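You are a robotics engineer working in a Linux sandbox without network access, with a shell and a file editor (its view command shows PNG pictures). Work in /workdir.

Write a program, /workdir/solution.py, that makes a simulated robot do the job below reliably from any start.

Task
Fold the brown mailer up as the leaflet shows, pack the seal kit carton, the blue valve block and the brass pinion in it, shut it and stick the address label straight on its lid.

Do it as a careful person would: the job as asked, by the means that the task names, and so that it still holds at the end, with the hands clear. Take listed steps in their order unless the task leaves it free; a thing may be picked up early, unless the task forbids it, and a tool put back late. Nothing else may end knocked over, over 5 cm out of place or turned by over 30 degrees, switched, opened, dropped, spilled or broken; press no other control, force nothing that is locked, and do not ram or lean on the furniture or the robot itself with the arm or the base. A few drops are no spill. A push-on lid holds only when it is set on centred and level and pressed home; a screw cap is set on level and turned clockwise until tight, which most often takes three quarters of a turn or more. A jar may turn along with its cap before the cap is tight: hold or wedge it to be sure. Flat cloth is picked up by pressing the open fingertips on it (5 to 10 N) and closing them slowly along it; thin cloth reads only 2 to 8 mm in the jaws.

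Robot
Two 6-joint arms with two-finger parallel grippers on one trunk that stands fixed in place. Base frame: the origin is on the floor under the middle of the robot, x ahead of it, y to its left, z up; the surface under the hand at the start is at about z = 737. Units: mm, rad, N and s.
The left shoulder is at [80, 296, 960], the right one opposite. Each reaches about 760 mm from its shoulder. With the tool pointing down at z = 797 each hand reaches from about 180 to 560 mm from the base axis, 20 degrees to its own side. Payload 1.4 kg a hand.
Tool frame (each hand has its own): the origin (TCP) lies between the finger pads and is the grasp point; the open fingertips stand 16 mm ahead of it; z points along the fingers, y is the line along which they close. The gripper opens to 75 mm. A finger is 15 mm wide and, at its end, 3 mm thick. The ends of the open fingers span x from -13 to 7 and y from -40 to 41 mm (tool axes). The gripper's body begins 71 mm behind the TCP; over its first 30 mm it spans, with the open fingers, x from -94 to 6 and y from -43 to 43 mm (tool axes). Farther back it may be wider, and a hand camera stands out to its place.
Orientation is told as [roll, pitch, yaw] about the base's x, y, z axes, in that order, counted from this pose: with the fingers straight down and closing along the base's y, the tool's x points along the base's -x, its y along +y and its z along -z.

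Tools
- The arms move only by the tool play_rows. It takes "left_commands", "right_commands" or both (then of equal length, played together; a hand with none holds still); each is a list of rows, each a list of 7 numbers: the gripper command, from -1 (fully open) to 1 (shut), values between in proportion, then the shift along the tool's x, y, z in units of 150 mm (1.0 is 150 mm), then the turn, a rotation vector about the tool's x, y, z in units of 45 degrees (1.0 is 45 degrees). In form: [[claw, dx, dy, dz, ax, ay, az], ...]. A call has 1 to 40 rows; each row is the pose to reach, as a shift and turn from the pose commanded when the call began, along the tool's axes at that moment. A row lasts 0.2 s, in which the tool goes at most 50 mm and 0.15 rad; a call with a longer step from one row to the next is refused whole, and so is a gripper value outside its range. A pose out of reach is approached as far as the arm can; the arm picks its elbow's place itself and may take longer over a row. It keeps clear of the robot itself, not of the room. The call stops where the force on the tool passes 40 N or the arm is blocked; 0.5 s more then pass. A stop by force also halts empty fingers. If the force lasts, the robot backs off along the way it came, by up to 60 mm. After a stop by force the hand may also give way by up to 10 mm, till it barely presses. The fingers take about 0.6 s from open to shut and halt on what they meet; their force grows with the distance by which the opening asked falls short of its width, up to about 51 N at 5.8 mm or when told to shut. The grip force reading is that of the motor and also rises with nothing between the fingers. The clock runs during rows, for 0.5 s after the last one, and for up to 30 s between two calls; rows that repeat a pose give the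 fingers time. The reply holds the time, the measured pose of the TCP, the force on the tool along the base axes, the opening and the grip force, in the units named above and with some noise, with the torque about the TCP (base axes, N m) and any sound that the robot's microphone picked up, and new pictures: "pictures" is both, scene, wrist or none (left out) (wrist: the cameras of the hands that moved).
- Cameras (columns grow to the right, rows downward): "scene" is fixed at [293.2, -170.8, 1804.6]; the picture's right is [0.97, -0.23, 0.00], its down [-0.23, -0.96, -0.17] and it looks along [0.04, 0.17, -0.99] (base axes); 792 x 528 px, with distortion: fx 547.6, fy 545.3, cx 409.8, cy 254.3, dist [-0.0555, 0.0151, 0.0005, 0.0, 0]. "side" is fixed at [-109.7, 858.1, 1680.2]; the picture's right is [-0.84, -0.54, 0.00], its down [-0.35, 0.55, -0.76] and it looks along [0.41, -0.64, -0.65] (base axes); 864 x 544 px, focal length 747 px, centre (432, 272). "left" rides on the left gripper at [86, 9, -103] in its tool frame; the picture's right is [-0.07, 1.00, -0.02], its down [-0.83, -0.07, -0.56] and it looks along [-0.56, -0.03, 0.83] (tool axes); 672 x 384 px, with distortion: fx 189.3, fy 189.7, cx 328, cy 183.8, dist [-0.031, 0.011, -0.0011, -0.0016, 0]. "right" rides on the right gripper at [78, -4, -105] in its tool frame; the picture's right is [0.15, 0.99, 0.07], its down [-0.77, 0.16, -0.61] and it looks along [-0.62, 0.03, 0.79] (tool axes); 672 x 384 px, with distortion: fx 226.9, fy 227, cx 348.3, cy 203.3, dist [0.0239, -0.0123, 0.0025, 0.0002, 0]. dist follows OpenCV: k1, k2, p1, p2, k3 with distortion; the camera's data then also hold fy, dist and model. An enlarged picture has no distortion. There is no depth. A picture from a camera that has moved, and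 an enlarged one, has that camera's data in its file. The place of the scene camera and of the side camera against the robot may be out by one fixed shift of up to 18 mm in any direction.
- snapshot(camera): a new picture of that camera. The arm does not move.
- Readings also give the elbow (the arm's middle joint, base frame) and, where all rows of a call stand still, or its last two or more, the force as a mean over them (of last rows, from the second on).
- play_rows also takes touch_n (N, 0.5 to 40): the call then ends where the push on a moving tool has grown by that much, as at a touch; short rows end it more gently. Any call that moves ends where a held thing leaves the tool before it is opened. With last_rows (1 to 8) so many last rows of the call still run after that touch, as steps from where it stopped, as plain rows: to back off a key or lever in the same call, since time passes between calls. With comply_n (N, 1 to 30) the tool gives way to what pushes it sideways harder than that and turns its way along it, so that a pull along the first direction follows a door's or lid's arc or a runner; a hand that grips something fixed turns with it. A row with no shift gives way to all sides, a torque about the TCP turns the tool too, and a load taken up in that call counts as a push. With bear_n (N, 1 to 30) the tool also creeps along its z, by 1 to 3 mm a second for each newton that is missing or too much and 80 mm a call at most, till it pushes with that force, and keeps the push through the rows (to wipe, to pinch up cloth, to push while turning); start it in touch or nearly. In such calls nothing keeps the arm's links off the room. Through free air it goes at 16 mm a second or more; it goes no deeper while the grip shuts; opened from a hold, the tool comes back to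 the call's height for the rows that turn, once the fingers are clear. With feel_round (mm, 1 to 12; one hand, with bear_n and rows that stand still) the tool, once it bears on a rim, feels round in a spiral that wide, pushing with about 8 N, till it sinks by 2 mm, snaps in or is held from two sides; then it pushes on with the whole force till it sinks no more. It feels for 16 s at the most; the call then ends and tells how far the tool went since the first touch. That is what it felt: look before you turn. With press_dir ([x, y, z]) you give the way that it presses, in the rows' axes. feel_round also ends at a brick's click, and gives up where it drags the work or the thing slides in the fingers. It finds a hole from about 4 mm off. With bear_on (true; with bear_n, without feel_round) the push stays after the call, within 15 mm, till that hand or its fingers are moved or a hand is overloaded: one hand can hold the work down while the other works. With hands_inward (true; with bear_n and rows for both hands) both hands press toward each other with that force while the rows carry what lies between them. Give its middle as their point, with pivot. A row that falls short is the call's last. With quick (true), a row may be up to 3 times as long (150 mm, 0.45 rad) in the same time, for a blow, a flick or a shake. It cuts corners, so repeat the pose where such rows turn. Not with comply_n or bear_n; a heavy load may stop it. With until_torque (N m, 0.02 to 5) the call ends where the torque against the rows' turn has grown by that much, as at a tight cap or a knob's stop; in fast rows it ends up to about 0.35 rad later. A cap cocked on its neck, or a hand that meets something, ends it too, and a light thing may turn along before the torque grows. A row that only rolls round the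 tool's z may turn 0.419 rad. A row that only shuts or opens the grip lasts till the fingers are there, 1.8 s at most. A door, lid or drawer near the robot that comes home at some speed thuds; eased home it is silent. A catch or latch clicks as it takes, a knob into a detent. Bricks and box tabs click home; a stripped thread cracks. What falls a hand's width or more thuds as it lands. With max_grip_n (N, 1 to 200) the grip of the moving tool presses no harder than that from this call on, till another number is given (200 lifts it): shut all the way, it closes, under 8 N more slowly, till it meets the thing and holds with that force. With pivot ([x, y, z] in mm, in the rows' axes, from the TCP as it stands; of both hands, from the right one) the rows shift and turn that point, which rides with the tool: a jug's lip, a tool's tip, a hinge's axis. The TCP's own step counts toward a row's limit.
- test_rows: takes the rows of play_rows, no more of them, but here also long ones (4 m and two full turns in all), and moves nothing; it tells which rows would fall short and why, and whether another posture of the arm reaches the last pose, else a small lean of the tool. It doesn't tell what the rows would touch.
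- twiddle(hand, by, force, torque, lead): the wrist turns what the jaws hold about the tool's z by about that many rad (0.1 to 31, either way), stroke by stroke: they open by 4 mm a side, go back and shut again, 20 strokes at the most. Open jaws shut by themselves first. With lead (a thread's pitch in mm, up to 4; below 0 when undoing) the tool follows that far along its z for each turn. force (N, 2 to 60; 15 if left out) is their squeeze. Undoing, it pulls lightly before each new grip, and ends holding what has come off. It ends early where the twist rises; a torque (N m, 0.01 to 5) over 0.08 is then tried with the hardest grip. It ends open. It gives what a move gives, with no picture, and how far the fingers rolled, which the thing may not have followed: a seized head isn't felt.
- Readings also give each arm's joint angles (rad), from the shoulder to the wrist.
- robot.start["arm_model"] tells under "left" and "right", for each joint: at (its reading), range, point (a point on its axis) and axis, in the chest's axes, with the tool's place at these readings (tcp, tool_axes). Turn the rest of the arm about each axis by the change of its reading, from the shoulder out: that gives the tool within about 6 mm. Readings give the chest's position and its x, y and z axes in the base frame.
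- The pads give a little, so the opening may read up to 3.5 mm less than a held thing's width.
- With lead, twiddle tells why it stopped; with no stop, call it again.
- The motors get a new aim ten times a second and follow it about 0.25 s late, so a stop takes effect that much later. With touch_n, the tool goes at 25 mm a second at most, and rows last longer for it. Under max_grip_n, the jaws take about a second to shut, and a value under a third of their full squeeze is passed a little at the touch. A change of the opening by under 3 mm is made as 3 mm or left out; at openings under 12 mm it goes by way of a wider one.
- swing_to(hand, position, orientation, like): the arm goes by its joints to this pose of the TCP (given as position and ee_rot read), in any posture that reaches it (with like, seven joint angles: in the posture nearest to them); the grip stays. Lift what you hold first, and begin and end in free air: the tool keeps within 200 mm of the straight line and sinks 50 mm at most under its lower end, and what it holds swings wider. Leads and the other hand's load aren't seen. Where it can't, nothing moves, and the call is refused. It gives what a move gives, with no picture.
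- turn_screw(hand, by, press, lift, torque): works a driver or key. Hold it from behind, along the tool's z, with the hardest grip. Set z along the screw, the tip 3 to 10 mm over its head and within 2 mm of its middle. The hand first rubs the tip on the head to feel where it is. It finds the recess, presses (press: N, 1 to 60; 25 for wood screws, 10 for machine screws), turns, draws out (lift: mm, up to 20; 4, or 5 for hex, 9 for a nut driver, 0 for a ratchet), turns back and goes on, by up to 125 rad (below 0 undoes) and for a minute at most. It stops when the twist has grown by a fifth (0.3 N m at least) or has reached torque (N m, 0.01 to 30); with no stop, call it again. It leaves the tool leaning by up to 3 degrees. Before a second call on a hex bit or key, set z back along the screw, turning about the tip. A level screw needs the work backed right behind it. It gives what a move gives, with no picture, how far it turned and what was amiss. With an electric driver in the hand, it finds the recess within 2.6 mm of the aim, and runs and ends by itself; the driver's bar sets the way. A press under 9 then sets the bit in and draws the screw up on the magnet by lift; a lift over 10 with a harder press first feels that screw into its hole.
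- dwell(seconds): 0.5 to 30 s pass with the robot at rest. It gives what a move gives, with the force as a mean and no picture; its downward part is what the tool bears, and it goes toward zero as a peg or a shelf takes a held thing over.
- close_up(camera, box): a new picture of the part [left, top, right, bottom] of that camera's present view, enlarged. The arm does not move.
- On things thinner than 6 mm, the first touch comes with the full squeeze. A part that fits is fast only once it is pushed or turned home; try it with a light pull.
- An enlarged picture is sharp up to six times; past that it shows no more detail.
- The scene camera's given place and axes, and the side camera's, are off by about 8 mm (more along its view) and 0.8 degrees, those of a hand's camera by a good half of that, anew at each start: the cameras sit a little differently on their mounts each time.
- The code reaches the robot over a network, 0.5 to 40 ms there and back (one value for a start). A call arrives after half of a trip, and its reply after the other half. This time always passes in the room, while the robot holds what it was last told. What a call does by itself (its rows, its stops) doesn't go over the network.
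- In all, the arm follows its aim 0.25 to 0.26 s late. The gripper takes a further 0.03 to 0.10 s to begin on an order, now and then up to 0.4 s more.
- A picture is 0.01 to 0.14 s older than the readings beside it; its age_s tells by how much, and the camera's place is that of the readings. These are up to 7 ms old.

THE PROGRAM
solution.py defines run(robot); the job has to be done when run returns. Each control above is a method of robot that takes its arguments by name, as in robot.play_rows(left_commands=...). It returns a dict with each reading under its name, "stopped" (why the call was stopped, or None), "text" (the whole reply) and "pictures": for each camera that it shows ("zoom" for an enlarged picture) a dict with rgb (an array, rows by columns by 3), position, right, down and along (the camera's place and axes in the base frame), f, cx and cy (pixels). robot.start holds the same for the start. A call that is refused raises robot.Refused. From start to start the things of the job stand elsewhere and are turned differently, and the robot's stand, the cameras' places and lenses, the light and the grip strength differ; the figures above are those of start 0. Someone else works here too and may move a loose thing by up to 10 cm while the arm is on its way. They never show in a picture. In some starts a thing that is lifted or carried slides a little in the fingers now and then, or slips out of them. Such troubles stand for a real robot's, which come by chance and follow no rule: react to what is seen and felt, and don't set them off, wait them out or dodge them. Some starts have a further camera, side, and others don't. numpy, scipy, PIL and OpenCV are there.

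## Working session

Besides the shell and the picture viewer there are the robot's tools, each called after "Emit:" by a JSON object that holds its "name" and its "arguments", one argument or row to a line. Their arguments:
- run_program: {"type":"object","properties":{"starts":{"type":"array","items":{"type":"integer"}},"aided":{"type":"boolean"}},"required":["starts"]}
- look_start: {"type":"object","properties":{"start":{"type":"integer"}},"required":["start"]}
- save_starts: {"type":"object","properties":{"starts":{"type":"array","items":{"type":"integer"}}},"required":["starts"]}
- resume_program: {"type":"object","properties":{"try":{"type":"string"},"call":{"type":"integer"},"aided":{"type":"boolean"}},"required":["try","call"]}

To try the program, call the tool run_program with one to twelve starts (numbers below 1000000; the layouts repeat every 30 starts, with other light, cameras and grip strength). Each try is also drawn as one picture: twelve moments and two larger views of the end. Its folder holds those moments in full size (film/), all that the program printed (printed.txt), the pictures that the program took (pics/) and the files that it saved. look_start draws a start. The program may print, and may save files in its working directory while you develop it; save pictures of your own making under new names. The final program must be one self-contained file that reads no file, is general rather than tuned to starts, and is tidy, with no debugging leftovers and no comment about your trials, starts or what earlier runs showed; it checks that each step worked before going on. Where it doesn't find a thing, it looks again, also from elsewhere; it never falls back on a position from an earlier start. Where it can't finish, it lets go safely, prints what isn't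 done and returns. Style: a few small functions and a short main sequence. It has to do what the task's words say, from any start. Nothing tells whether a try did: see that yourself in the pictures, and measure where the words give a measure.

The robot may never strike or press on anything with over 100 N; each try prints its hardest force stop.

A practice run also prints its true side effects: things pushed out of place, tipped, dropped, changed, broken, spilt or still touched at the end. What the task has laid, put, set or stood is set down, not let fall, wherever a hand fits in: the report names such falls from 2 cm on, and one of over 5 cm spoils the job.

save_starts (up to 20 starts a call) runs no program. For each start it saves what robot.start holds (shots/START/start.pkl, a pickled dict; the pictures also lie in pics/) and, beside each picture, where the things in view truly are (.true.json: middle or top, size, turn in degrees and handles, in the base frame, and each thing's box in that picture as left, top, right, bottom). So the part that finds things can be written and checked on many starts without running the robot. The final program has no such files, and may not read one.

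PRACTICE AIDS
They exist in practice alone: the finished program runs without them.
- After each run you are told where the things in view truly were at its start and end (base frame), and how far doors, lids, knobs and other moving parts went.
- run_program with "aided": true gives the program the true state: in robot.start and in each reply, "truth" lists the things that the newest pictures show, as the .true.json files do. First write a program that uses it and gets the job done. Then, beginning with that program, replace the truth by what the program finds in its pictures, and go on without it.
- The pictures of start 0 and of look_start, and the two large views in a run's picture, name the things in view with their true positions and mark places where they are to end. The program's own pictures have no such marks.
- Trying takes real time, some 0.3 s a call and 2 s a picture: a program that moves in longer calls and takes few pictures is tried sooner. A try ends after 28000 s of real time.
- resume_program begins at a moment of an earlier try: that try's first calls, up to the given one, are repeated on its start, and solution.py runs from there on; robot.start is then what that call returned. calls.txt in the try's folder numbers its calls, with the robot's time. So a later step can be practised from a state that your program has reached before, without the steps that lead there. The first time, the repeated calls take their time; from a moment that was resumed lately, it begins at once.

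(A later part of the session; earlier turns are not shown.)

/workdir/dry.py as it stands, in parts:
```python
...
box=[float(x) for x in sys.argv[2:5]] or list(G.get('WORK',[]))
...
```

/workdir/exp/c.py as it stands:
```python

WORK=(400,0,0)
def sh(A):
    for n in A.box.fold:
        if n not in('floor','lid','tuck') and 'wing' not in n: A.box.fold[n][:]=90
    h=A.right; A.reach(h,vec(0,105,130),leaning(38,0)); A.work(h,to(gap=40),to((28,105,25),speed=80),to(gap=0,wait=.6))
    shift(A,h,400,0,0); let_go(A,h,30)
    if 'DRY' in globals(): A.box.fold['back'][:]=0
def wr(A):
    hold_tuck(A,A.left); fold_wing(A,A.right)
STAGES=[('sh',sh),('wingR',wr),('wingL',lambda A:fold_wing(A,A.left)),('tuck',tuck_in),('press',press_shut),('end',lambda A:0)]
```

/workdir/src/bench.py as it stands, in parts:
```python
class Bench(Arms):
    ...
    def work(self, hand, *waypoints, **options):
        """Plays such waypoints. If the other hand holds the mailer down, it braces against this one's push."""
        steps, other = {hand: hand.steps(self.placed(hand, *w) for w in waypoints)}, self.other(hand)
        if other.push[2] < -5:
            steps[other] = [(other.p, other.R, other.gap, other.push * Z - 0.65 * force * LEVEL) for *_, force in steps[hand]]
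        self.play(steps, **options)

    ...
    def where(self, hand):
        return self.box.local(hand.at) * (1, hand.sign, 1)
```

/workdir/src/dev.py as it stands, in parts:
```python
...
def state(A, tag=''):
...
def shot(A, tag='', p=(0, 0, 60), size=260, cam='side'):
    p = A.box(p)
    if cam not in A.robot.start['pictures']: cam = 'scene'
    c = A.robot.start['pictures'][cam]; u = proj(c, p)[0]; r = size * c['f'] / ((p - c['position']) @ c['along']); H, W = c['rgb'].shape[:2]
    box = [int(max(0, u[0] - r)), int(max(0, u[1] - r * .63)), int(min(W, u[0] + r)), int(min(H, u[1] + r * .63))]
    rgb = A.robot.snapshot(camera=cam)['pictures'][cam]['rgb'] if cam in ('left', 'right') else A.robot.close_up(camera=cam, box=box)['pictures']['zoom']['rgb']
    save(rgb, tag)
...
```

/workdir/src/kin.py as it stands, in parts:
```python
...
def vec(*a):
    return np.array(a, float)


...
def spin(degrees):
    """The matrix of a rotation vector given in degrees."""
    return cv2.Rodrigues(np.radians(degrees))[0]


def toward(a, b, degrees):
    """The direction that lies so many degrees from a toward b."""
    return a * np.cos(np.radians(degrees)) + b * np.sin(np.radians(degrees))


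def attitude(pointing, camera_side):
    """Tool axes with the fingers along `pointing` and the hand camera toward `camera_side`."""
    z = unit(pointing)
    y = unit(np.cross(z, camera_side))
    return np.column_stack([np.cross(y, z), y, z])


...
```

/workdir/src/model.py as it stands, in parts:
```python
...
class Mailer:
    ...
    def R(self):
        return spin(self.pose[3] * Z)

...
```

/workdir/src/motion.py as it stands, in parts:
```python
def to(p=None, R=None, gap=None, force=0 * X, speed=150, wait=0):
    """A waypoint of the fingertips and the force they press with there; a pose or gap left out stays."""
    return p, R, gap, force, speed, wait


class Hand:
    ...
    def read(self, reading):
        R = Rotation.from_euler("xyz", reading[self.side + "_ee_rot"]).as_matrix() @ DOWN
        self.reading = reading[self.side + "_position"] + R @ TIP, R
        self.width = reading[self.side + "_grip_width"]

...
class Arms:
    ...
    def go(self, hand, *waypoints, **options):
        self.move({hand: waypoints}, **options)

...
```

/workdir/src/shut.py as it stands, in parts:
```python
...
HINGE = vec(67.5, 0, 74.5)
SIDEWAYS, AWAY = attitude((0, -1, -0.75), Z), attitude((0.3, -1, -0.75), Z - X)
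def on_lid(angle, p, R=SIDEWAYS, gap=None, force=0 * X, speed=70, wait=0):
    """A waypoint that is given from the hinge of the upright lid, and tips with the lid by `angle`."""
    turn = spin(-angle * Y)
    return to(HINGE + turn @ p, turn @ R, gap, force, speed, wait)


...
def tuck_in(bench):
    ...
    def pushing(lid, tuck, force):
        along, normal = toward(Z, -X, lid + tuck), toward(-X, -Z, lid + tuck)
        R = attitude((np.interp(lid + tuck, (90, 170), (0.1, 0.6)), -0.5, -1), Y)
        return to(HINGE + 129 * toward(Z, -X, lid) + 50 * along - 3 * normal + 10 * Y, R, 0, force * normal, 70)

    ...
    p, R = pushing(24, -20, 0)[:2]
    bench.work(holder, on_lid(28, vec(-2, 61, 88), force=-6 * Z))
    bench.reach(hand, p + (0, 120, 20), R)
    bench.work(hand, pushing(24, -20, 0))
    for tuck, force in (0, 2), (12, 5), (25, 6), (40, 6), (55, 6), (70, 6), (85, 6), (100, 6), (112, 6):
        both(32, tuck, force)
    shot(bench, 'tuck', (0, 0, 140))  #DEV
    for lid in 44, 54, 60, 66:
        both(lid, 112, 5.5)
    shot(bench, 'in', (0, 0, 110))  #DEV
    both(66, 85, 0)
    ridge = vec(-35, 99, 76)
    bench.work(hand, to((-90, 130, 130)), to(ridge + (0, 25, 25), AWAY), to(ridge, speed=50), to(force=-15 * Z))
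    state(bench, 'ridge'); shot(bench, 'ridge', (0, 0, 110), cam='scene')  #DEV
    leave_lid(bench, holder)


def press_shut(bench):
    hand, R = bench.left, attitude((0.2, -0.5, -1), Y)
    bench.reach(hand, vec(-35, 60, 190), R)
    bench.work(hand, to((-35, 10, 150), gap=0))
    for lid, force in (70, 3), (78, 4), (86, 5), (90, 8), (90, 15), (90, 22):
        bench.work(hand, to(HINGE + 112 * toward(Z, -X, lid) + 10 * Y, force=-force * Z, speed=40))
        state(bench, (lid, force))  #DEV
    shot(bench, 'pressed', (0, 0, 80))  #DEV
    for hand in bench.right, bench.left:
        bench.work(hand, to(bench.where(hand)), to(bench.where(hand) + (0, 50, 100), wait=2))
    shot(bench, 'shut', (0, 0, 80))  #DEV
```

View /workdir/pics/m.png

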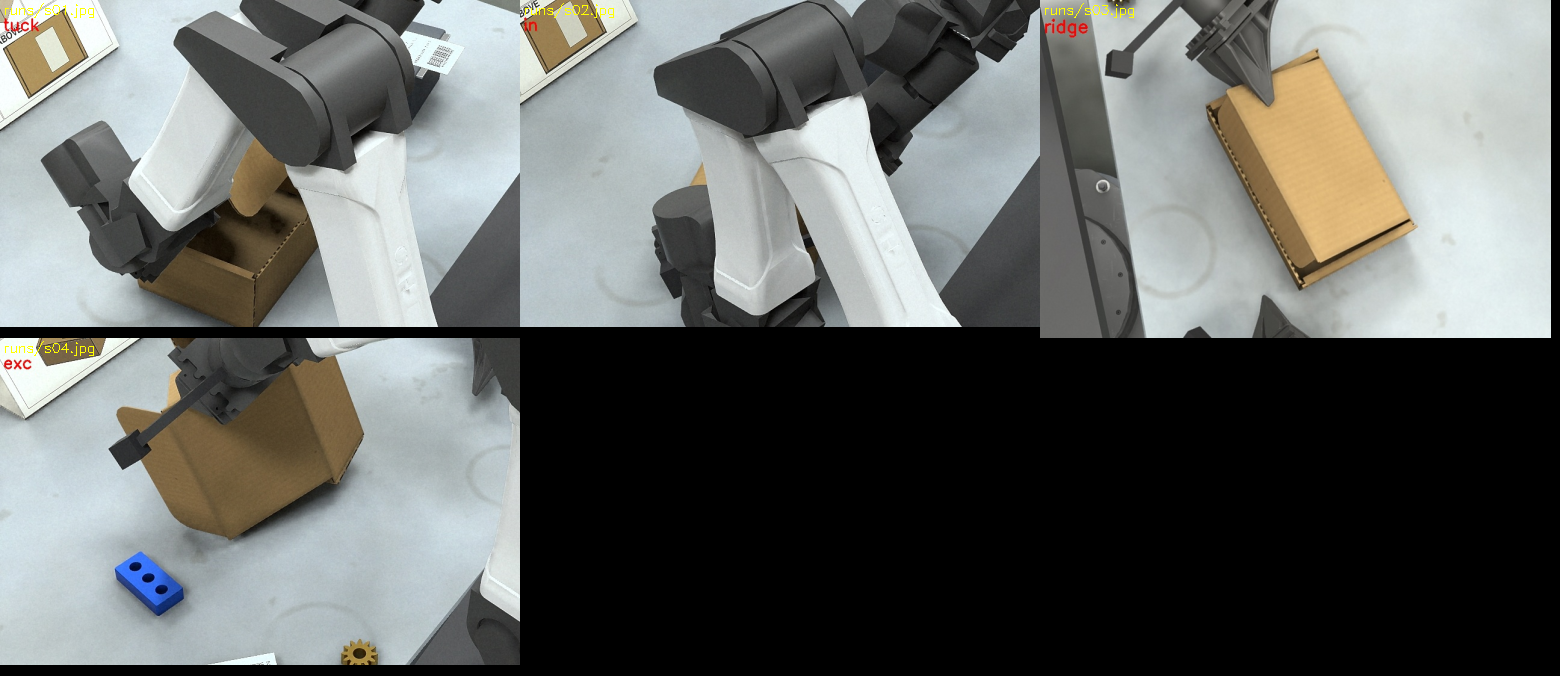

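```bash
cd /workdir && python3 - <<'E'
s=open('/workdir/src/shut.py').read()
s=s.replace("50 * along - 3 * normal + 10 * Y","52 * along - 3 * normal - 38 * Y")
a=s.index('    ridge = vec(-35')
s=s[:a]+'''

def press_shut(bench):
    """The right hand takes the lid over from the left one and presses it home."""
    def top(lid):
        return HINGE + 108 * toward(Z, -X, lid) + 2 * Z

    hand = bench.right
    bench.work(hand, to(top(62) + (-55, 0, 20)), to(top(62) + (-20, 0, 40), attitude((0.2, -0.5, -1), Y)), to(top(62) + 15 * Z), to(top(62), force=-1.5 * Z, speed=50))
    state(bench, 'top')  #DEV
    for step in (-14, 61, 30), (-18, 85, 38), (-18, 125, 38):
        bench.work(bench.left, on_lid(60, vec(*step[:2], 88), gap=step[2], speed=40))
        state(bench, step)  #DEV
    bench.work(bench.left, to((30, 230, 200), AWAY))
    shot(bench, 'left', (0, 0, 80))  #DEV
    for lid, force in (70, 3), (78, 4), (86, 5), (90, 8), (90, 15), (90, 22):
        bench.work(hand, to(top(lid), force=-force * Z, speed=40))
        state(bench, (lid, force))  #DEV
    shot(bench, 'pressed', (0, 0, 80))  #DEV
    bench.work(hand, to(bench.where(hand)), to(bench.where(hand) + 20 * Z), to((0, 200, 170), wait=2))
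    shot(bench, 'shut', (0, 0, 80))  #DEV
'''
open('/workdir/src/shut.py','w').write(s)
E
./mk exp/c.py from=052_start0:tuck && python3 dry.py 0 | grep -v "right right\|right lid"
```

```text
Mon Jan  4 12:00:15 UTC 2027
resume 052_start0 call 193
!! left J4 sh:843=2 sh:844>shift:653=2 sh:844>shift:654>settle:214=2 sh:844>shift:655=2 sh:844>let_go:500=2
!!  ARMS tuck_in:720>both:712=10 tuck_in:723>both:712=6 tuck_in:725>both:712=6 press_shut:734=18
dry: t 80 calls 66
```

```bash
cd /workdir && ./scan '(0.1, 0.6)), -0.5, -1), Y)
        return to(HINGE + 129 * toward(Z, -X, lid) + 52 * along - 3 * normal - 38' '(0.1, 0.6)), -0.8, -1), Y)
        return to(HINGE + 129 * toward(Z, -X, lid) + 52 * along - 3 * normal - 38' '(0.1, 0.7)), -0.8, -1), Y)
        return to(HINGE + 129 * toward(Z, -X, lid) + 52 * along - 3 * normal - 28' '(0.1, 0.6)), -0.6, -1), Y)
        return to(HINGE + 129 * toward(Z, -X, lid) + 52 * along - 3 * normal - 22' | sed 's/!! right lid.*!! left J4//'
```

```text
## (0.1, 0.7)), -0.8, -1), Y)
        return to(HINGE + 129 * toward(Z, -X, lid) + 52 * along - 3 * normal - 28:  sh:843=2 sh:844>shift:653=2 sh:844>shift:654>settle:214=2 sh:844>shift:655=2 sh:844>let_go:500=2 !!  ARMS tuck_in:723>both:712=18 
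## (0.1, 0.6)), -0.8, -1), Y)
        return to(HINGE + 129 * toward(Z, -X, lid) + 52 * along - 3 * normal - 38:  sh:843=2 sh:844>shift:653=2 sh:844>shift:654>settle:214=2 sh:844>shift:655=2 sh:844>let_go:500=2 !!  ARMS tuck_in:723>both:712=11 
## (0.1, 0.6)), -0.6, -1), Y)
        return to(HINGE + 129 * toward(Z, -X, lid) + 52 * along - 3 * normal - 22:  sh:843=2 sh:844>shift:653=2 sh:844>shift:654>settle:214=2 sh:844>shift:655=2 sh:844>let_go:500=2 !!  ARMS tuck_in:723>both:712=19 
```

```bash
cd /workdir && sed -i 's/(0.1, 0.6)), -0.5, -1), Y)/(0.1, 0.6)), -0.6, -1), Y)/; s/3 \* normal - 38/3 * normal - 24/' src/shut.py && sed -i 's/both(lid, 112, 5.5)/both(lid, 112, 5)/' src/shut.py && ./mk exp/c.py from=052_start0:tuck && python3 dry.py 0 | grep -v "right right\|right lid"
```

```text
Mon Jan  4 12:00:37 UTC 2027
resume 052_start0 call 193
!! left J4 sh:843=2 sh:844>shift:653=2 sh:844>shift:654>settle:214=2 sh:844>shift:655=2 sh:844>let_go:500=2
!!  ARMS tuck_in:723>both:712=17
dry: t 80 calls 66
```

Emit:
{"name": "resume_program", "arguments": {
  "try": "052_start0",
  "call": 193,
  "aided": true
}}

```text
start 0: the program ran to its end; ended at 351 s after 34 calls; force stops 0; side effects: none; picture: runs/055_start0/film.png
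truly, at the start (base frame, mm): brown mailer middle [382.0, 15.0, 739.0], turned -96.0 degrees; seal kit carton middle [328.0, 345.0, 746.0], turned 45.0 degrees; brown mailer inside top [386.0, 15.0, 740.0], turned -96.0 degrees; blue valve block middle [481.0, 296.0, 745.0], turned -13.0 degrees; brass pinion middle [250.0, 260.0, 745.0], turned 61.0 degrees; address label middle [371.0, -345.0, 812.0], turned -84.0 degrees; label feeder middle [406.0, -342.0, 775.0], turned -84.0 degrees; brown mailer left front ear middle [297.0, 161.0, 739.0], turned to -0.0 degrees (shut 90.0, open 0.0); brown mailer left inner wall middle [408.0, 238.0, 739.0], turned to 0.0 degrees (shut 90.0, open 0.0); brown mailer left wall top middle [403.0, 199.0, 739.0], turned to 0.0 degrees (shut 90.0, open 0.0); brown mailer left outer wall middle [399.0, 160.0, 739.0], turned to 0.0 degrees (shut 90.0, open 0.0); brown mailer right inner wall middle [357.0, -207.0, 739.0], turned to 0.0 degrees (shut 90.0, open 0.0); brown mailer right wall top middle [362.0, -168.0, 739.0], turned to 0.0 degrees (shut 90.0, open 0.0); brown mailer front wall middle [280.0, 27.0, 739.0], turned to 0.0 degrees (shut 90.0, open 0.0); brown mailer left back ear middle [499.0, 138.0, 739.0], turned to 0.0 degrees (shut 90.0, open 0.0); brown mailer right outer wall middle [366.0, -129.0, 739.0], turned to -0.0 degrees (shut 90.0, open 0.0)
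truly, at the end (base frame, mm): brown mailer middle [366.0, 5.0, 739.0], turned -84.0 degrees; seal kit carton middle [328.0, 345.0, 746.0], turned 45.0 degrees; brown mailer inside top [370.0, 6.0, 740.0], turned -84.0 degrees; blue valve block middle [481.0, 296.0, 745.0], turned -13.0 degrees; brass pinion middle [250.0, 260.0, 745.0], turned 61.0 degrees; address label middle [371.0, -345.0, 812.0], turned -84.0 degrees; brown mailer right wall top middle [376.0, -100.0, 812.0], turned to 81.8 degrees (shut 90.0, open 0.0); brown mailer right lid wing middle [372.0, -86.0, 829.0], turned to 102.7 degrees (shut 90.0, open 0.0); brown mailer left lid wing middle [354.0, 95.0, 829.0], turned to 102.9 degrees (shut 90.0, open 0.0); brown mailer left wall top middle [356.0, 110.0, 812.0], turned to 81.3 degrees (shut 90.0, open 0.0); brown mailer right outer wall middle [377.0, -103.0, 775.0], turned to 89.7 degrees (shut 90.0, open 0.0); brown mailer right inner wall middle [376.0, -96.0, 777.0], turned to 97.5 degrees (shut 90.0, open 0.0); label feeder middle [406.0, -342.0, 775.0], turned -84.0 degrees; brown mailer right front ear middle [341.0, -103.0, 773.0], turned to 89.6 degrees (shut 90.0, open 0.0); brown mailer left outer wall middle [355.0, 113.0, 775.0], turned to 89.7 degrees (shut 90.0, open 0.0); brown mailer left inner wall middle [356.0, 106.0, 777.0], turned to 98.1 degrees (shut 90.0, open 0.0)
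truly, parts that move: brown mailer left front ear turns from 90 (shut) to 0 (open) degrees: -0 at the start, -0 to 89.6 on the way, 89.6 at the end; brown mailer left inner wall turns from 90 (shut) to 0 (open) degrees: 0 at the start, 0 to 98.1 on the way, 98.1 at the end; brown mailer left wall top turns from 90 (shut) to 0 (open) degrees: 0 at the start, 0 to 81.3 on the way, 81.3 at the end; brown mailer left outer wall turns from 90 (shut) to 0 (open) degrees: 0 at the start, 0 to 89.7 on the way, 89.7 at the end; brown mailer right inner wall turns from 90 (shut) to 0 (open) degrees: 0 at the start, 0 to 97.5 on the way, 97.5 at the end; brown mailer right wall top turns from 90 (shut) to 0 (open) degrees: 0 at the start, 0 to 81.8 on the way, 81.8 at the end; brown mailer front wall turns from 90 (shut) to 0 (open) degrees: 0 at the start, 0 to 91.1 on the way, 91.1 at the end; brown mailer left back ear turns from 90 (shut) to 0 (open) degrees: 0 at the start, 0 to 89.6 on the way, 89.6 at the end
```

```bash
cd /workdir && ./last
```

```text
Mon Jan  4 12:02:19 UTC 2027
== runs/055_start0
== tuck call 193
[(32, 0)] 321 l=(23,65,146 e 1,-4,5 w6 F1.9,-1.3,-5.8 N5) r=(-22,22,229 e -4,2,1 w0 F-2.2,-0.0,-0.8 N10) box=398,-9,739,3,0 BW=91 FW=90 LBE=90 LFE=90 LIW=98 LLW=172 LOW=90 LWT=81 L=28 RBE=90 RFE=90 RIW=98 RLW=103 ROW=90 RWT=82 TF=7
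[(32, 12)] 322 l=(21,65,143 e 4,-4,9 w7 F4.0,-0.9,-5.0 N6) r=(-37,22,217 e 3,2,6 w0 F-3.6,-0.7,-1.8 N8) L=33 TF=13
[(32, 25)] 322 l=(19,65,140 e 5,-4,11 w8 F3.2,-0.1,-4.4 N4) r=(-45,22,210 e 2,2,5 w0 F-3.3,-0.2,-3.7 N5) box=400,-8,739,1,0 L=36 TF=16
[(32, 40)] 323 r=(-50,22,200 e 0,2,3 w0 F-1.8,0.1,-5.1 N7) TF=29
[(32, 55)] 324 r=(-54,22,187 e 1,2,3 w0 F-0.4,0.3,-5.2 N6) TF=46
[(32, 70)] 325 l=(17,63,140 e 8,-2,12 w8 F-0.6,-0.1,-3.9 N2) r=(-53,21,171 e 0,3,5 w0 F1.1,0.2,-4.6 N5) TF=65
[(32, 85)] 326 r=(-47,20,158 e -1,4,5 w0 F2.2,-0.2,-3.7 N5) TF=82
[(32, 100)] 326 r=(-37,19,149 e -5,5,3 w0 F3.1,0.4,-3.3 N4) TF=101
[(32, 112)] 327 l=(17,62,141 e 7,-1,10 w7 F-4.3,0.1,-3.5 N5) r=(-27,18,144 e -7,6,-0 w0 F4.0,0.8,-3.2 N6) box=402,-9,739,3,0 L=34 TF=114
[(44, 112)] 328 l=(6,63,134 e 3,-2,6 w6 F-3.8,-1.0,-2.1 N6) r=(-35,19,127 e -11,5,-6 w0 F3.9,1.4,-3.1 N4) box=404,-8,739,6,0 L=42
[(54, 112)] 329 l=(-5,63,125 e 4,-2,5 w6 F-3.6,-1.9,-1.5 N6) r=(-43,19,108 e -10,5,-7 w0 F5.5,2.2,-3.5 N4) box=405,-6,739,9,0 L=50
[(60, 112)] 330 l=(-11,62,117 e 4,-1,5 w6 F-3.2,-1.9,-0.9 N7) r=(-44,19,95 e -10,5,-7 w0 F5.9,2.2,-3.1 N4) box=406,-5,739,11,0 L=56
[(66, 112)] 331 l=(-15,63,110 e 4,-2,4 w6 F-2.7,-2.1,-1.2 N6) r=(-44,19,84 e -11,5,-9 w0 F5.3,1.9,-3.0 N2) box=408,-4,739,12,0 L=62
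[(66, 85)] 332 l=(-10,64,111 e -1,-3,3 w6 F1.0,-2.0,-1.8 N1) r=(-75,23,84 e -3,1,-1 w0 F-0.7,-0.3,0.8 N2) box=411,-3,739,13,0 TF=105
[tuck done] 332 
== press call 212
[top] 334 l=(-14,66,112 e -1,-2,2 w6 F0.3,-1.3,-0.0 N2) r=(-28,2,129 e -0,-2,-2 w0 F0.4,0.4,-2.2 N4) L=60
[(-14, 61, 30)] 335 l=(-16,61,105 e 0,-0,1 w30 F0.5,0.4,0.8 N3) r=(-22,2,131 e -5,-2,-4 w0 F-0.5,-0.0,-0.4 N3) box=408,-12,739,10,0 LLW=140 L=57 TF=65
[(-18, 85, 38)] 337 l=(-20,82,96 e 2,3,7 w36 F-0.6,5.9,5.4 N10) box=406,1,739,13,0 LLW=126 L=61
[(-18, 125, 38)] 338 l=(-22,123,93 e 4,2,10 w36 F2.0,4.2,6.6 N9) box=391,13,748,9,5 LLW=104
[(70, 3)] 341 l=(28,230,200 e 2,-0,-0 w36 F-0.0,-0.5,-0.1 N3) r=(-32,-1,114 e -2,1,-1 w0 F0.0,0.4,-3.2 N3) box=367,17,739,7,0 L=56
[(78, 4)] 342 r=(-36,-1,102 e -2,1,-3 w0 F0.3,1.0,-5.2 N4) L=67
[(86, 5)] 343 r=(-41,-2,84 e 1,2,-0 w0 F0.4,0.7,-5.6 N6) L=83
[(90, 8)] 344 r=(-42,-1,80 e 2,1,-3 w0 F1.0,1.3,-10.3 N10) L=86 TF=56
[(90, 15)] 344 r=(-44,-2,77 e 3,2,-0 w0 F0.7,1.2,-16.3 N15) TF=53
[(90, 22)] 345 r=(-46,-6,74 e 6,6,3 w0 F0.5,1.1,-22.7 N22) TF=49
[press done] 351 r=(-2,-202,170 e 2,2,0 w0 F-0.0,0.4,-0.2 N3) box=366,5,739,6,0
== end call 227
[end done] 351 
```

View /workdir/pics/m.png

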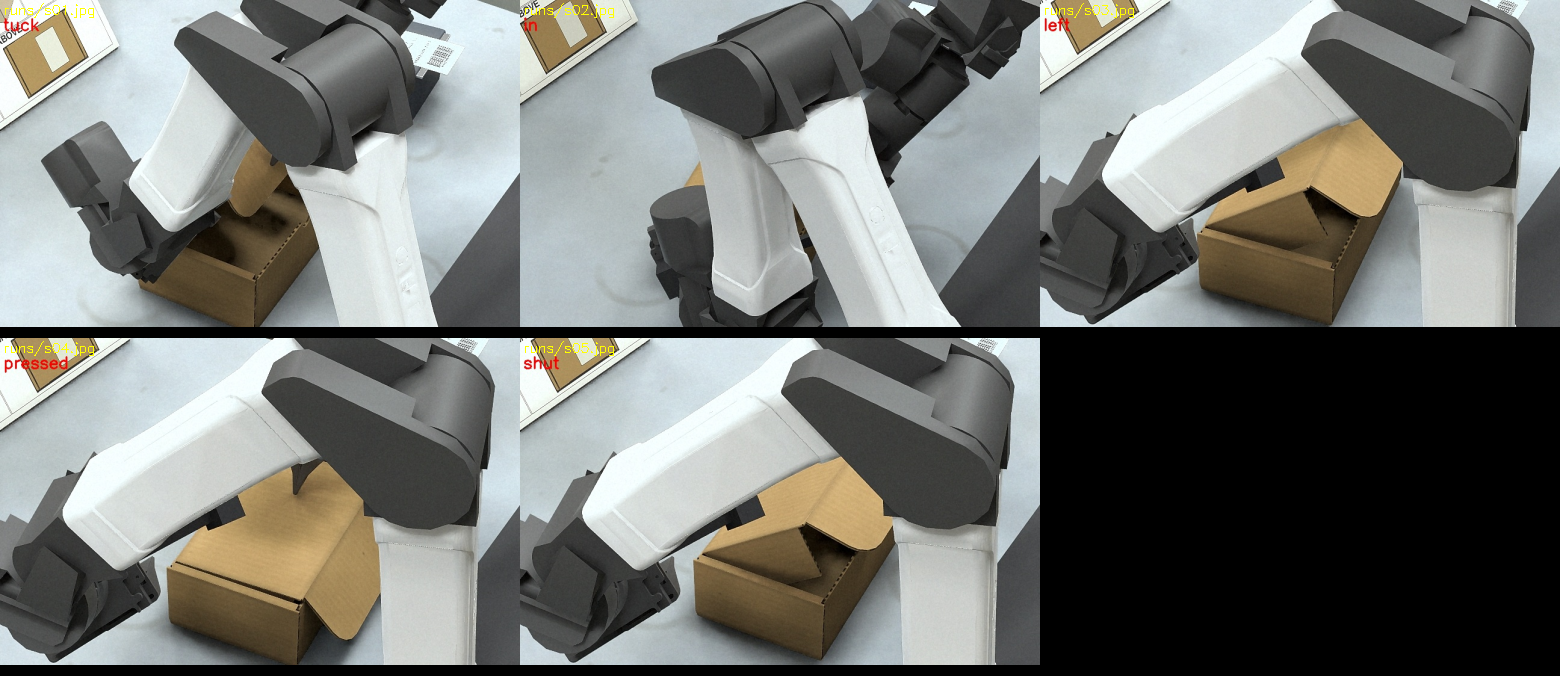

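```bash
cd /workdir && python3 - <<'E'
s=open('/workdir/src/shut.py').read()
s=s.replace("to(top(62), force=-1.5 * Z, speed=50))","to(top(70), force=-5 * Z, speed=50))")
s=s.replace("""    for step in (-14, 61, 30), (-18, 85, 38), (-18, 125, 38):
        bench.work(bench.left, on_lid(60,""","""    for step in (-6, 61, 14), (-8, 80, 20), (-10, 100, 24), (-10, 140, 26):
        bench.work(bench.left, on_lid(66,""")
open('/workdir/src/shut.py','w').write(s)
E
./mk exp/c.py from=055_start0:press
```

```text
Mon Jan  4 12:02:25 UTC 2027
resume 055_start0 call 212
```

Emit:
{"name": "resume_program", "arguments": {
  "try": "055_start0",
  "call": 212,
  "aided": true
}}

```text
start 0: the program ran to its end; ended at 336 s after 3 calls; force stops 0; side effects: sp box lid is still touched; sp box left dust is still touched; picture: runs/056_start0/film.png
truly, at the start (base frame, mm): brown mailer middle [382.0, 15.0, 739.0], turned -96.0 degrees; seal kit carton middle [328.0, 345.0, 746.0], turned 45.0 degrees; brown mailer inside top [386.0, 15.0, 740.0], turned -96.0 degrees; blue valve block middle [481.0, 296.0, 745.0], turned -13.0 degrees; brass pinion middle [250.0, 260.0, 745.0], turned 61.0 degrees; address label middle [371.0, -345.0, 812.0], turned -84.0 degrees; label feeder middle [406.0, -342.0, 775.0], turned -84.0 degrees; brown mailer left front ear middle [297.0, 161.0, 739.0], turned to -0.0 degrees (shut 90.0, open 0.0); brown mailer left inner wall middle [408.0, 238.0, 739.0], turned to 0.0 degrees (shut 90.0, open 0.0); brown mailer left wall top middle [403.0, 199.0, 739.0], turned to 0.0 degrees (shut 90.0, open 0.0); brown mailer left outer wall middle [399.0, 160.0, 739.0], turned to 0.0 degrees (shut 90.0, open 0.0); brown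 mailer right inner wall middle [357.0, -207.0, 739.0], turned to 0.0 degrees (shut 90.0, open 0.0); brown mailer right wall top middle [362.0, -168.0, 739.0], turned to 0.0 degrees (shut 90.0, open 0.0); brown mailer front wall middle [280.0, 27.0, 739.0], turned to 0.0 degrees (shut 90.0, open 0.0); brown mailer left back ear middle [499.0, 138.0, 739.0], turned to 0.0 degrees (shut 90.0, open 0.0); brown mailer right outer wall middle [366.0, -129.0, 739.0], turned to -0.0 degrees (shut 90.0, open 0.0)
truly, at the end (base frame, mm): brown mailer middle [414.0, -6.0, 739.0], turned -78.0 degrees; seal kit carton middle [328.0, 345.0, 746.0], turned 45.0 degrees; brown mailer inside top [418.0, -5.0, 740.0], turned -78.0 degrees; blue valve block middle [481.0, 296.0, 745.0], turned -13.0 degrees; brass pinion middle [250.0, 260.0, 745.0], turned 61.0 degrees; address label middle [371.0, -345.0, 812.0], turned -84.0 degrees; brown mailer left lid wing middle [400.0, 64.0, 826.0], turned to 163.0 degrees (shut 90.0, open 0.0); brown mailer left wall top middle [392.0, 97.0, 812.0], turned to 81.3 degrees (shut 90.0, open 0.0); brown mailer tuck flap middle [355.0, -18.0, 822.0], turned to 102.7 degrees (shut 90.0, open 0.0); brown mailer lid middle [418.0, -5.0, 833.0], turned to 69.6 degrees (shut 90.0, open 0.0); brown mailer left inner wall middle [393.0, 94.0, 777.0], turned to 98.1 degrees (shut 90.0, open 0.0); brown mailer left outer wall middle [392.0, 101.0, 775.0], turned to 89.7 degrees (shut 90.0, open 0.0); brown mailer front wall middle [348.0, -20.0, 775.0], turned to 88.7 degrees (shut 90.0, open 0.0); brown mailer right lid wing middle [428.0, -95.0, 808.0], turned to 103.2 degrees (shut 90.0, open 0.0); brown mailer right wall top middle [436.0, -108.0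, 812.0], turned to 81.8 degrees (shut 90.0, open 0.0); brown mailer right front ear middle [400.0, -116.0, 774.0], turned to 89.6 degrees (shut 90.0, open 0.0)
truly, parts that move: brown mailer left front ear turns from 90 (shut) to 0 (open) degrees: -0 at the start, -0 to 89.6 on the way, 89.6 at the end; brown mailer left inner wall turns from 90 (shut) to 0 (open) degrees: 0 at the start, 0 to 98.1 on the way, 98.1 at the end; brown mailer left wall top turns from 90 (shut) to 0 (open) degrees: 0 at the start, 0 to 81.3 on the way, 81.3 at the end; brown mailer left outer wall turns from 90 (shut) to 0 (open) degrees: 0 at the start, 0 to 89.7 on the way, 89.7 at the end; brown mailer right inner wall turns from 90 (shut) to 0 (open) degrees: 0 at the start, 0 to 0 on the way, 0 at the end; brown mailer right wall top turns from 90 (shut) to 0 (open) degrees: 0 at the start, 0 to 81.8 on the way, 81.8 at the end; brown mailer front wall turns from 90 (shut) to 0 (open) degrees: 0 at the start, 0 to 89.5 on the way, 88.7 at the end; brown mailer left back ear turns from 90 (shut) to 0 (open) degrees: 0 at the start, 0 to 89.6 on the way, 89.6 at the end
```

```bash
cd /workdir && ./last
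```

```text
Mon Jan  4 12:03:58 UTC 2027
== runs/056_start0
== press call 212
[top] 335 l=(-14,67,108 e -1,-3,6 w6 F0.2,-0.9,1.1 N1) r=(-29,2,122 e -5,-2,-8 w0 F1.0,1.2,-7.9 N10) box=412,-2,739,12,0 BW=91 FW=89 LBE=90 LFE=90 LIW=98 LLW=172 LOW=90 LWT=81 L=64 RBE=90 RFE=90 RIW=98 RLW=103 ROW=90 RWT=82 TF=104
EXC Failed('a pose was out of reach') ['press_shut:737', 'work:445', 'play:199', 'note:178']
[exc] 336 l=(-16,62,97 e 0,0,0 w14 F0.0,0.0,0.0 N10) r=(-33,-2,115 e 0,0,0 w0 F0.0,0.0,0.0 N1) box=414,-6,739,12,0 LLW=163 L=70
left hand out of reach, approached as far as the arm can: row 2 (row 2: joint 4 at its end (1 is at the shoulder); short by 4.0 mm and 0.052 rad)
```

View /workdir/pics/m.png

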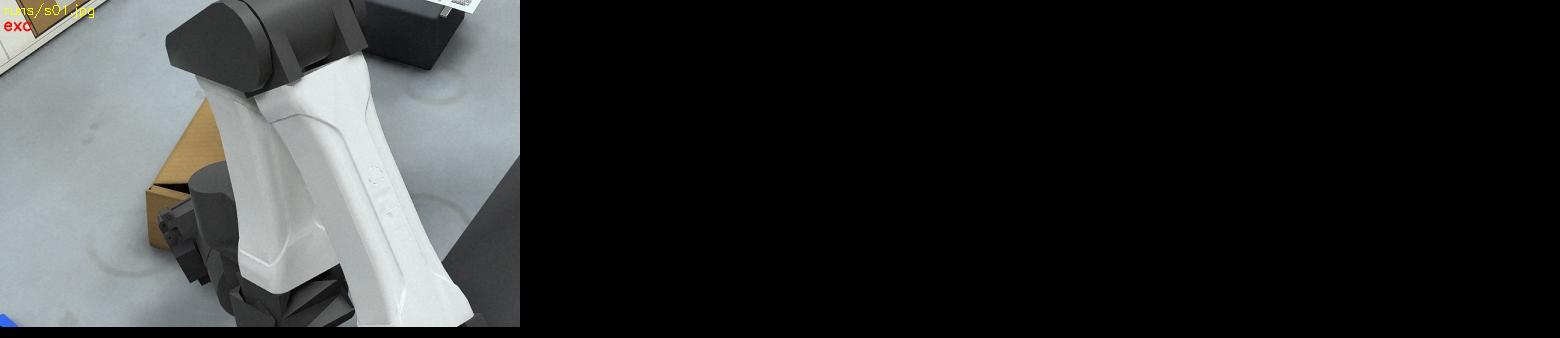

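```bash
cd /workdir && python3 - <<'E'
s=open('/workdir/src/shut.py').read()
s=s.replace("""on_lid(66, vec(*step[:2], 88), gap""","""on_lid(66, vec(*step[:2], 88), spin((10+step[1]/10)*Y) @ SIDEWAYS, gap""")
open('/workdir/src/shut.py','w').write(s)
E
./mk exp/c.py from=055_start0:press;  OLD='shift(A,h,400,0,0)' NEW='shift(A,h,411,-3,13)' python3 dry.py 0 411 -3 13| grep -v "right right\|right lid"
```

```text
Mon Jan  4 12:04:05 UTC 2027
resume 055_start0 call 212
!! left J4 sh:843=2 sh:844>shift:653=2 sh:844>shift:654>settle:214=2 sh:844>shift:655=2 sh:844>let_go:500=2 tuck_in:723>both:712=1 tuck_in:725>both:712=0 press_shut:734=-3
!! left J6 wr:847>hold_tuck:673=-6 wr:847>fold_wing:685=-6 wr:847>fold_wing:687=-6 wr:847>fold_wing:689=-6 wr:847>fold_wing:691>leave_lid:696=-6 fold_wing:687=-7 fold_wing:689=-6 fold_wing:691>leave_lid:696=-6
dry: t 82 calls 67
```

```bash
cd /workdir && python3 - <<'E'
s=open('/workdir/src/shut.py').read()
s=s.replace("""def press_shut(bench):""","""def press_shut(bench):
    bench.go(bench.left, to(R=spin(6 * bench.box.R[:, 1]) @ bench.left.R))""")
open('/workdir/src/shut.py','w').write(s)
E
./mk exp/c.py from=055_start0:press;  OLD='shift(A,h,400,0,0)' NEW='shift(A,h,411,-3,13)' python3 dry.py 0 411 -3 13| grep  "J4"
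```

```text
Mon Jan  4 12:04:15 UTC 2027
resume 055_start0 call 212
!! left J4 sh:844=2 sh:845>shift:653=2 sh:845>shift:654>settle:214=2 sh:845>shift:655=2 sh:845>let_go:500=2 tuck_in:723>both:712=1 tuck_in:725>both:712=0
```

Emit:
{"name": "resume_program", "arguments": {
  "try": "055_start0",
  "call": 212,
  "aided": true
}}

```text
start 0: the program ran to its end; ended at 352 s after 17 calls; force stops 0; side effects: none; picture: runs/057_start0/film.png
truly, at the start (base frame, mm): brown mailer middle [382.0, 15.0, 739.0], turned -96.0 degrees; seal kit carton middle [328.0, 345.0, 746.0], turned 45.0 degrees; brown mailer inside top [386.0, 15.0, 740.0], turned -96.0 degrees; blue valve block middle [481.0, 296.0, 745.0], turned -13.0 degrees; brass pinion middle [250.0, 260.0, 745.0], turned 61.0 degrees; address label middle [371.0, -345.0, 812.0], turned -84.0 degrees; label feeder middle [406.0, -342.0, 775.0], turned -84.0 degrees; brown mailer left front ear middle [297.0, 161.0, 739.0], turned to -0.0 degrees (shut 90.0, open 0.0); brown mailer left inner wall middle [408.0, 238.0, 739.0], turned to 0.0 degrees (shut 90.0, open 0.0); brown mailer left wall top middle [403.0, 199.0, 739.0], turned to 0.0 degrees (shut 90.0, open 0.0); brown mailer left outer wall middle [399.0, 160.0, 739.0], turned to 0.0 degrees (shut 90.0, open 0.0); brown mailer right inner wall middle [357.0, -207.0, 739.0], turned to 0.0 degrees (shut 90.0, open 0.0); brown mailer right wall top middle [362.0, -168.0, 739.0], turned to 0.0 degrees (shut 90.0, open 0.0); brown mailer front wall middle [280.0, 27.0, 739.0], turned to 0.0 degrees (shut 90.0, open 0.0); brown mailer left back ear middle [499.0, 138.0, 739.0], turned to 0.0 degrees (shut 90.0, open 0.0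); brown mailer right outer wall middle [366.0, -129.0, 739.0], turned to -0.0 degrees (shut 90.0, open 0.0)
truly, at the end (base frame, mm): brown mailer middle [429.0, -13.0, 739.0], turned -63.0 degrees; seal kit carton middle [328.0, 345.0, 746.0], turned 45.0 degrees; blue valve block middle [481.0, 296.0, 745.0], turned -13.0 degrees; brass pinion middle [250.0, 260.0, 745.0], turned 61.0 degrees; address label middle [371.0, -345.0, 812.0], turned -84.0 degrees; brown mailer right lid wing middle [467.0, -95.0, 828.0], turned to 102.8 degrees (shut 90.0, open 0.0); brown mailer right wall top middle [477.0, -106.0, 812.0], turned to 81.8 degrees (shut 90.0, open 0.0); brown mailer right outer wall middle [479.0, -109.0, 775.0], turned to 89.7 degrees (shut 90.0, open 0.0); brown mailer right inner wall middle [476.0, -103.0, 777.0], turned to 97.5 degrees (shut 90.0, open 0.0); brown mailer tuck flap middle [365.0, -46.0, 876.0], turned to 53.2 degrees (shut 90.0, open 0.0); label feeder middle [406.0, -342.0, 775.0], turned -84.0 degrees; brown mailer left wall top middle [381.0, 81.0, 812.0], turned to 81.3 degrees (shut 90.0, open 0.0); brown mailer left lid wing middle [384.0, 66.0, 828.0], turned to 103.0 degrees (shut 90.0, open 0.0); brown mailer lid middle [440.0, -7.0, 849.0], turned to 53.6 degrees (shut 90.0, open 0.0); brown mailer left outer wall middle [380.0, 84.0, 775.0], turned to 89.7 degrees (shut 90.0, open 0.0); brown mailer left inner wall middle [383.0, 77.0, 777.0], turned to 98.1 degrees (shut 90.0, open 0.0)
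truly, parts that move: brown mailer left front ear turns from 90 (shut) to 0 (open) degrees: -0 at the start, -0 to 89.6 on the way, 89.6 at the end; brown mailer left inner wall turns from 90 (shut) to 0 (open) degrees: 0 at the start, 0 to 98.1 on the way, 98.1 at the end; brown mailer left wall top turns from 90 (shut) to 0 (open) degrees: 0 at the start, 0 to 81.3 on the way, 81.3 at the end; brown mailer left outer wall turns from 90 (shut) to 0 (open) degrees: 0 at the start, 0 to 89.7 on the way, 89.7 at the end; brown mailer right inner wall turns from 90 (shut) to 0 (open) degrees: 0 at the start, 0 to 97.5 on the way, 97.5 at the end; brown mailer right wall top turns from 90 (shut) to 0 (open) degrees: 0 at the start, 0 to 81.8 on the way, 81.8 at the end; brown mailer front wall turns from 90 (shut) to 0 (open) degrees: 0 at the start, 0 to 91.1 on the way, 91 at the end; brown mailer left back ear turns from 90 (shut) to 0 (open) degrees: 0 at the start, 0 to 0 on the way, 0 at the end
```

```bash
cd /workdir && ./last
```

```text
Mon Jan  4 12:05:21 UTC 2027
== runs/057_start0
== press call 212
[top] 335 l=(-8,67,108 e -7,-3,6 w8 F-1.5,0.7,2.0 N2) r=(-37,1,128 e 3,-1,-15 w0 F3.6,2.7,-12.6 N14) box=424,5,741,17,1 BW=91 FW=89 LBE=90 LFE=90 LIW=98 LLW=172 LOW=90 LWT=81 L=66 RBE=90 RFE=90 RIW=98 RLW=103 ROW=90 RWT=82 TF=64
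[(-6, 61, 14)] 336 l=(-13,64,99 e -3,-3,5 w14 F0.2,-0.5,0.1 N3) r=(-35,2,122 e 1,-2,-9 w0 F1.6,1.1,-4.0 N5) box=428,4,739,19,0 LLW=168 L=69
[(-8, 80, 20)] 338 l=(-17,79,101 e 1,1,2 w18 F-0.4,1.4,1.3 N3) r=(-32,4,123 e -2,-4,-10 w0 F1.0,0.5,-3.6 N4) box=426,10,739,21,0 LLW=156
[(-10, 100, 24)] 339 l=(-17,100,100 e -0,0,1 w23 F-0.2,1.1,1.2 N6) LLW=113
[(-10, 140, 26)] 340 l=(-16,139,102 e -1,1,-1 w26 F-0.4,1.3,0.6 N3) LLW=103
[(70, 3)] 343 l=(31,231,198 e -1,-1,2 w26 F-0.2,0.4,0.5 N3) r=(-35,1,111 e 1,-1,2 w0 F-0.1,-0.4,-2.1 N3) box=425,8,739,21,0 L=73
[(78, 4)] 344 r=(-41,-3,95 e 3,3,4 w0 F0.3,-0.1,-3.0 N6) box=423,6,739,21,0 L=81
[(86, 5)] 345 r=(-45,-3,83 e 5,3,1 w0 F0.9,0.6,-5.9 N5) box=422,4,739,21,0 FW=91 L=86 TF=56
[(90, 8)] 345 r=(-46,-3,80 e 5,3,-4 w0 F2.1,1.9,-11.9 N11) TF=49
[(90, 15)] 346 r=(-47,-5,78 e 6,5,-2 w0 F1.8,1.8,-18.3 N16) TF=44
[(90, 22)] 347 r=(-51,-6,75 e 10,6,2 w0 F1.2,1.5,-24.2 N22) TF=40
[press done] 352 r=(-2,-199,170 e 2,-1,-0 w0 F-0.1,0.3,-0.0 N3) box=429,-13,739,27,0 L=54 TF=53
== end call 229
[end done] 352 
```

View /workdir/pics/m.png

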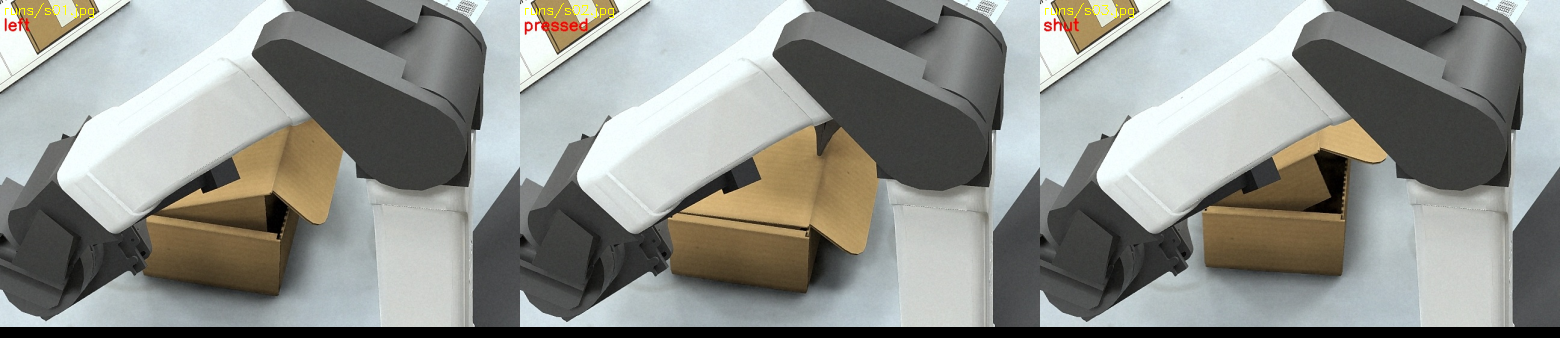

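```bash
cd /workdir && python3 - <<'E'
s=open('/workdir/src/shut.py').read()
s=s.replace("""
    bench.go(bench.left, to(R=spin(6 * bench.box.R[:, 1]) @ bench.left.R))""","")
s=s.replace("""    for step in (-6, 61, 14)""","""    bench.go(bench.left, to(gap=12,wait=.4), to(R=spin(6 * bench.box.R[:, 1]) @ bench.left.R))
    for step in (-6, 61, 14)""")
open('/workdir/src/shut.py','w').write(s)
E
./mk exp/c.py from=055_start0:press
```

```text
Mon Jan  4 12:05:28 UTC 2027
resume 055_start0 call 212
```

Emit:
{"name": "resume_program", "arguments": {
  "try": "055_start0",
  "call": 212,
  "aided": true
}}

```text
start 0: the program ran to its end; ended at 353 s after 17 calls; force stops 0; side effects: none; picture: runs/058_start0/film.png
truly, at the start (base frame, mm): brown mailer middle [382.0, 15.0, 739.0], turned -96.0 degrees; seal kit carton middle [328.0, 345.0, 746.0], turned 45.0 degrees; brown mailer inside top [386.0, 15.0, 740.0], turned -96.0 degrees; blue valve block middle [481.0, 296.0, 745.0], turned -13.0 degrees; brass pinion middle [250.0, 260.0, 745.0], turned 61.0 degrees; address label middle [371.0, -345.0, 812.0], turned -84.0 degrees; label feeder middle [406.0, -342.0, 775.0], turned -84.0 degrees; brown mailer left front ear middle [297.0, 161.0, 739.0], turned to -0.0 degrees (shut 90.0, open 0.0); brown mailer left inner wall middle [408.0, 238.0, 739.0], turned to 0.0 degrees (shut 90.0, open 0.0); brown mailer left wall top middle [403.0, 199.0, 739.0], turned to 0.0 degrees (shut 90.0, open 0.0); brown mailer left outer wall middle [399.0, 160.0, 739.0], turned to 0.0 degrees (shut 90.0, open 0.0); brown mailer right inner wall middle [357.0, -207.0, 739.0], turned to 0.0 degrees (shut 90.0, open 0.0); brown mailer right wall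 top middle [362.0, -168.0, 739.0], turned to 0.0 degrees (shut 90.0, open 0.0); brown mailer front wall middle [280.0, 27.0, 739.0], turned to 0.0 degrees (shut 90.0, open 0.0); brown mailer left back ear middle [499.0, 138.0, 739.0], turned to 0.0 degrees (shut 90.0, open 0.0); brown mailer right outer wall middle [366.0, -129.0, 739.0], turned to -0.0 degrees (shut 90.0, open 0.0)
truly, at the end (base frame, mm): brown mailer middle [402.0, -5.0, 739.0], turned -77.0 degrees; seal kit carton middle [328.0, 345.0, 746.0], turned 45.0 degrees; blue valve block middle [481.0, 296.0, 745.0], turned -13.0 degrees; brass pinion middle [250.0, 260.0, 745.0], turned 61.0 degrees; address label middle [371.0, -345.0, 812.0], turned -84.0 degrees; brown mailer right wall top middle [425.0, -108.0, 812.0], turned to 81.8 degrees (shut 90.0, open 0.0); brown mailer right outer wall middle [425.0, -111.0, 775.0], turned to 89.7 degrees (shut 90.0, open 0.0); brown mailer right inner wall middle [424.0, -104.0, 777.0], turned to 97.5 degrees (shut 90.0, open 0.0); brown mailer left wall top middle [379.0, 98.0, 812.0], turned to 81.3 degrees (shut 90.0, open 0.0); label feeder middle [406.0, -342.0, 775.0], turned -84.0 degrees; brown mailer left outer wall middle [378.0, 101.0, 775.0], turned to 89.7 degrees (shut 90.0, open 0.0); brown mailer left inner wall middle [380.0, 94.0, 777.0], turned to 98.1 degrees (shut 90.0, open 0.0); brown mailer left lid wing middle [383.0, 84.0, 782.0], turned to 103.2 degrees (shut 90.0, open 0.0); brown mailer left front ear middle [343.0, 90.0, 774.0], turned to 89.6 degrees (shut 90.0, open 0.0); brown mailer lid middle [402.0, -5.0, 809.0], turned to 91.0 degrees (shut 90.0, open 0.0); brown mailer back wall middle [466.0, 9.0, 775.0], turned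 to 91.0 degrees (shut 90.0, open 0.0)
truly, parts that move: brown mailer left front ear turns from 90 (shut) to 0 (open) degrees: -0 at the start, -0 to 89.6 on the way, 89.6 at the end; brown mailer left inner wall turns from 90 (shut) to 0 (open) degrees: 0 at the start, 0 to 98.1 on the way, 98.1 at the end; brown mailer left wall top turns from 90 (shut) to 0 (open) degrees: 0 at the start, 0 to 81.3 on the way, 81.3 at the end; brown mailer left outer wall turns from 90 (shut) to 0 (open) degrees: 0 at the start, 0 to 89.7 on the way, 89.7 at the end; brown mailer right inner wall turns from 90 (shut) to 0 (open) degrees: 0 at the start, 0 to 97.5 on the way, 97.5 at the end; brown mailer right wall top turns from 90 (shut) to 0 (open) degrees: 0 at the start, 0 to 81.8 on the way, 81.8 at the end; brown mailer front wall turns from 90 (shut) to 0 (open) degrees: 0 at the start, 0 to 89.3 on the way, 89.3 at the end; brown mailer left back ear turns from 90 (shut) to 0 (open) degrees: 0 at the start, 0 to 0 on the way, 0 at the end
```

```bash
cd /workdir && ./last
```

```text
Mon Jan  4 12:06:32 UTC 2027
== runs/058_start0
== press call 212
[top] 334 l=(-14,66,108 e -2,-3,6 w6 F0.2,-0.8,1.2 N1) r=(-28,2,123 e -6,-2,-10 w0 F1.5,1.5,-8.6 N8) box=412,-2,739,12,0 BW=91 FW=88 LBE=90 LFE=90 LIW=98 LLW=172 LOW=90 LWT=81 L=63 RBE=90 RFE=90 RIW=98 RLW=103 ROW=90 RWT=82 TF=104
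[(-6, 61, 14)] 337 l=(-14,63,105 e -1,-2,-0 w12 F0.8,-1.5,-0.8 N3) r=(-27,2,122 e -7,-2,-8 w0 F0.3,0.7,-2.5 N3) box=412,-5,739,12,0 LLW=170
[(-8, 80, 20)] 338 l=(-17,77,103 e 1,3,-0 w20 F-0.9,2.6,0.8 N4) box=409,0,739,13,0 LLW=154
[(-10, 100, 24)] 339 l=(-18,97,102 e 1,3,-1 w23 F-1.0,2.5,0.6 N4) box=408,4,739,13,0 LLW=126
[(-10, 140, 26)] 341 l=(-18,139,100 e 1,1,1 w26 F-0.6,1.6,0.5 N7) LLW=103
[(70, 3)] 343 l=(30,231,198 e -0,-1,2 w26 F-0.5,0.6,0.5 N2) r=(-29,2,117 e -5,-2,-4 w0 F-0.2,-0.2,-3.5 N3) L=66
[(78, 4)] 344 r=(-39,-1,97 e 1,1,2 w0 F0.3,-0.1,-3.4 N3) box=405,0,739,13,0 L=78 TF=99
[(86, 5)] 345 r=(-45,-3,78 e 4,3,6 w0 F-0.3,-0.4,-3.0 N4) box=403,-4,739,13,0 L=88 TF=91
[(90, 8)] 346 r=(-47,-5,72 e 6,5,4 w0 F0.8,0.8,-8.0 N7) L=91 TF=89
[(90, 15)] 347 r=(-49,-6,71 e 9,6,6 w0 F0.4,0.8,-14.6 N13)
[(90, 22)] 348 r=(-51,-8,68 e 11,8,8 w0 F-0.1,0.6,-21.0 N19)
[press done] 353 r=(-2,-200,169 e 2,-0,1 w0 F-0.1,0.2,0.2 N4)
== end call 229
[end done] 353 
```

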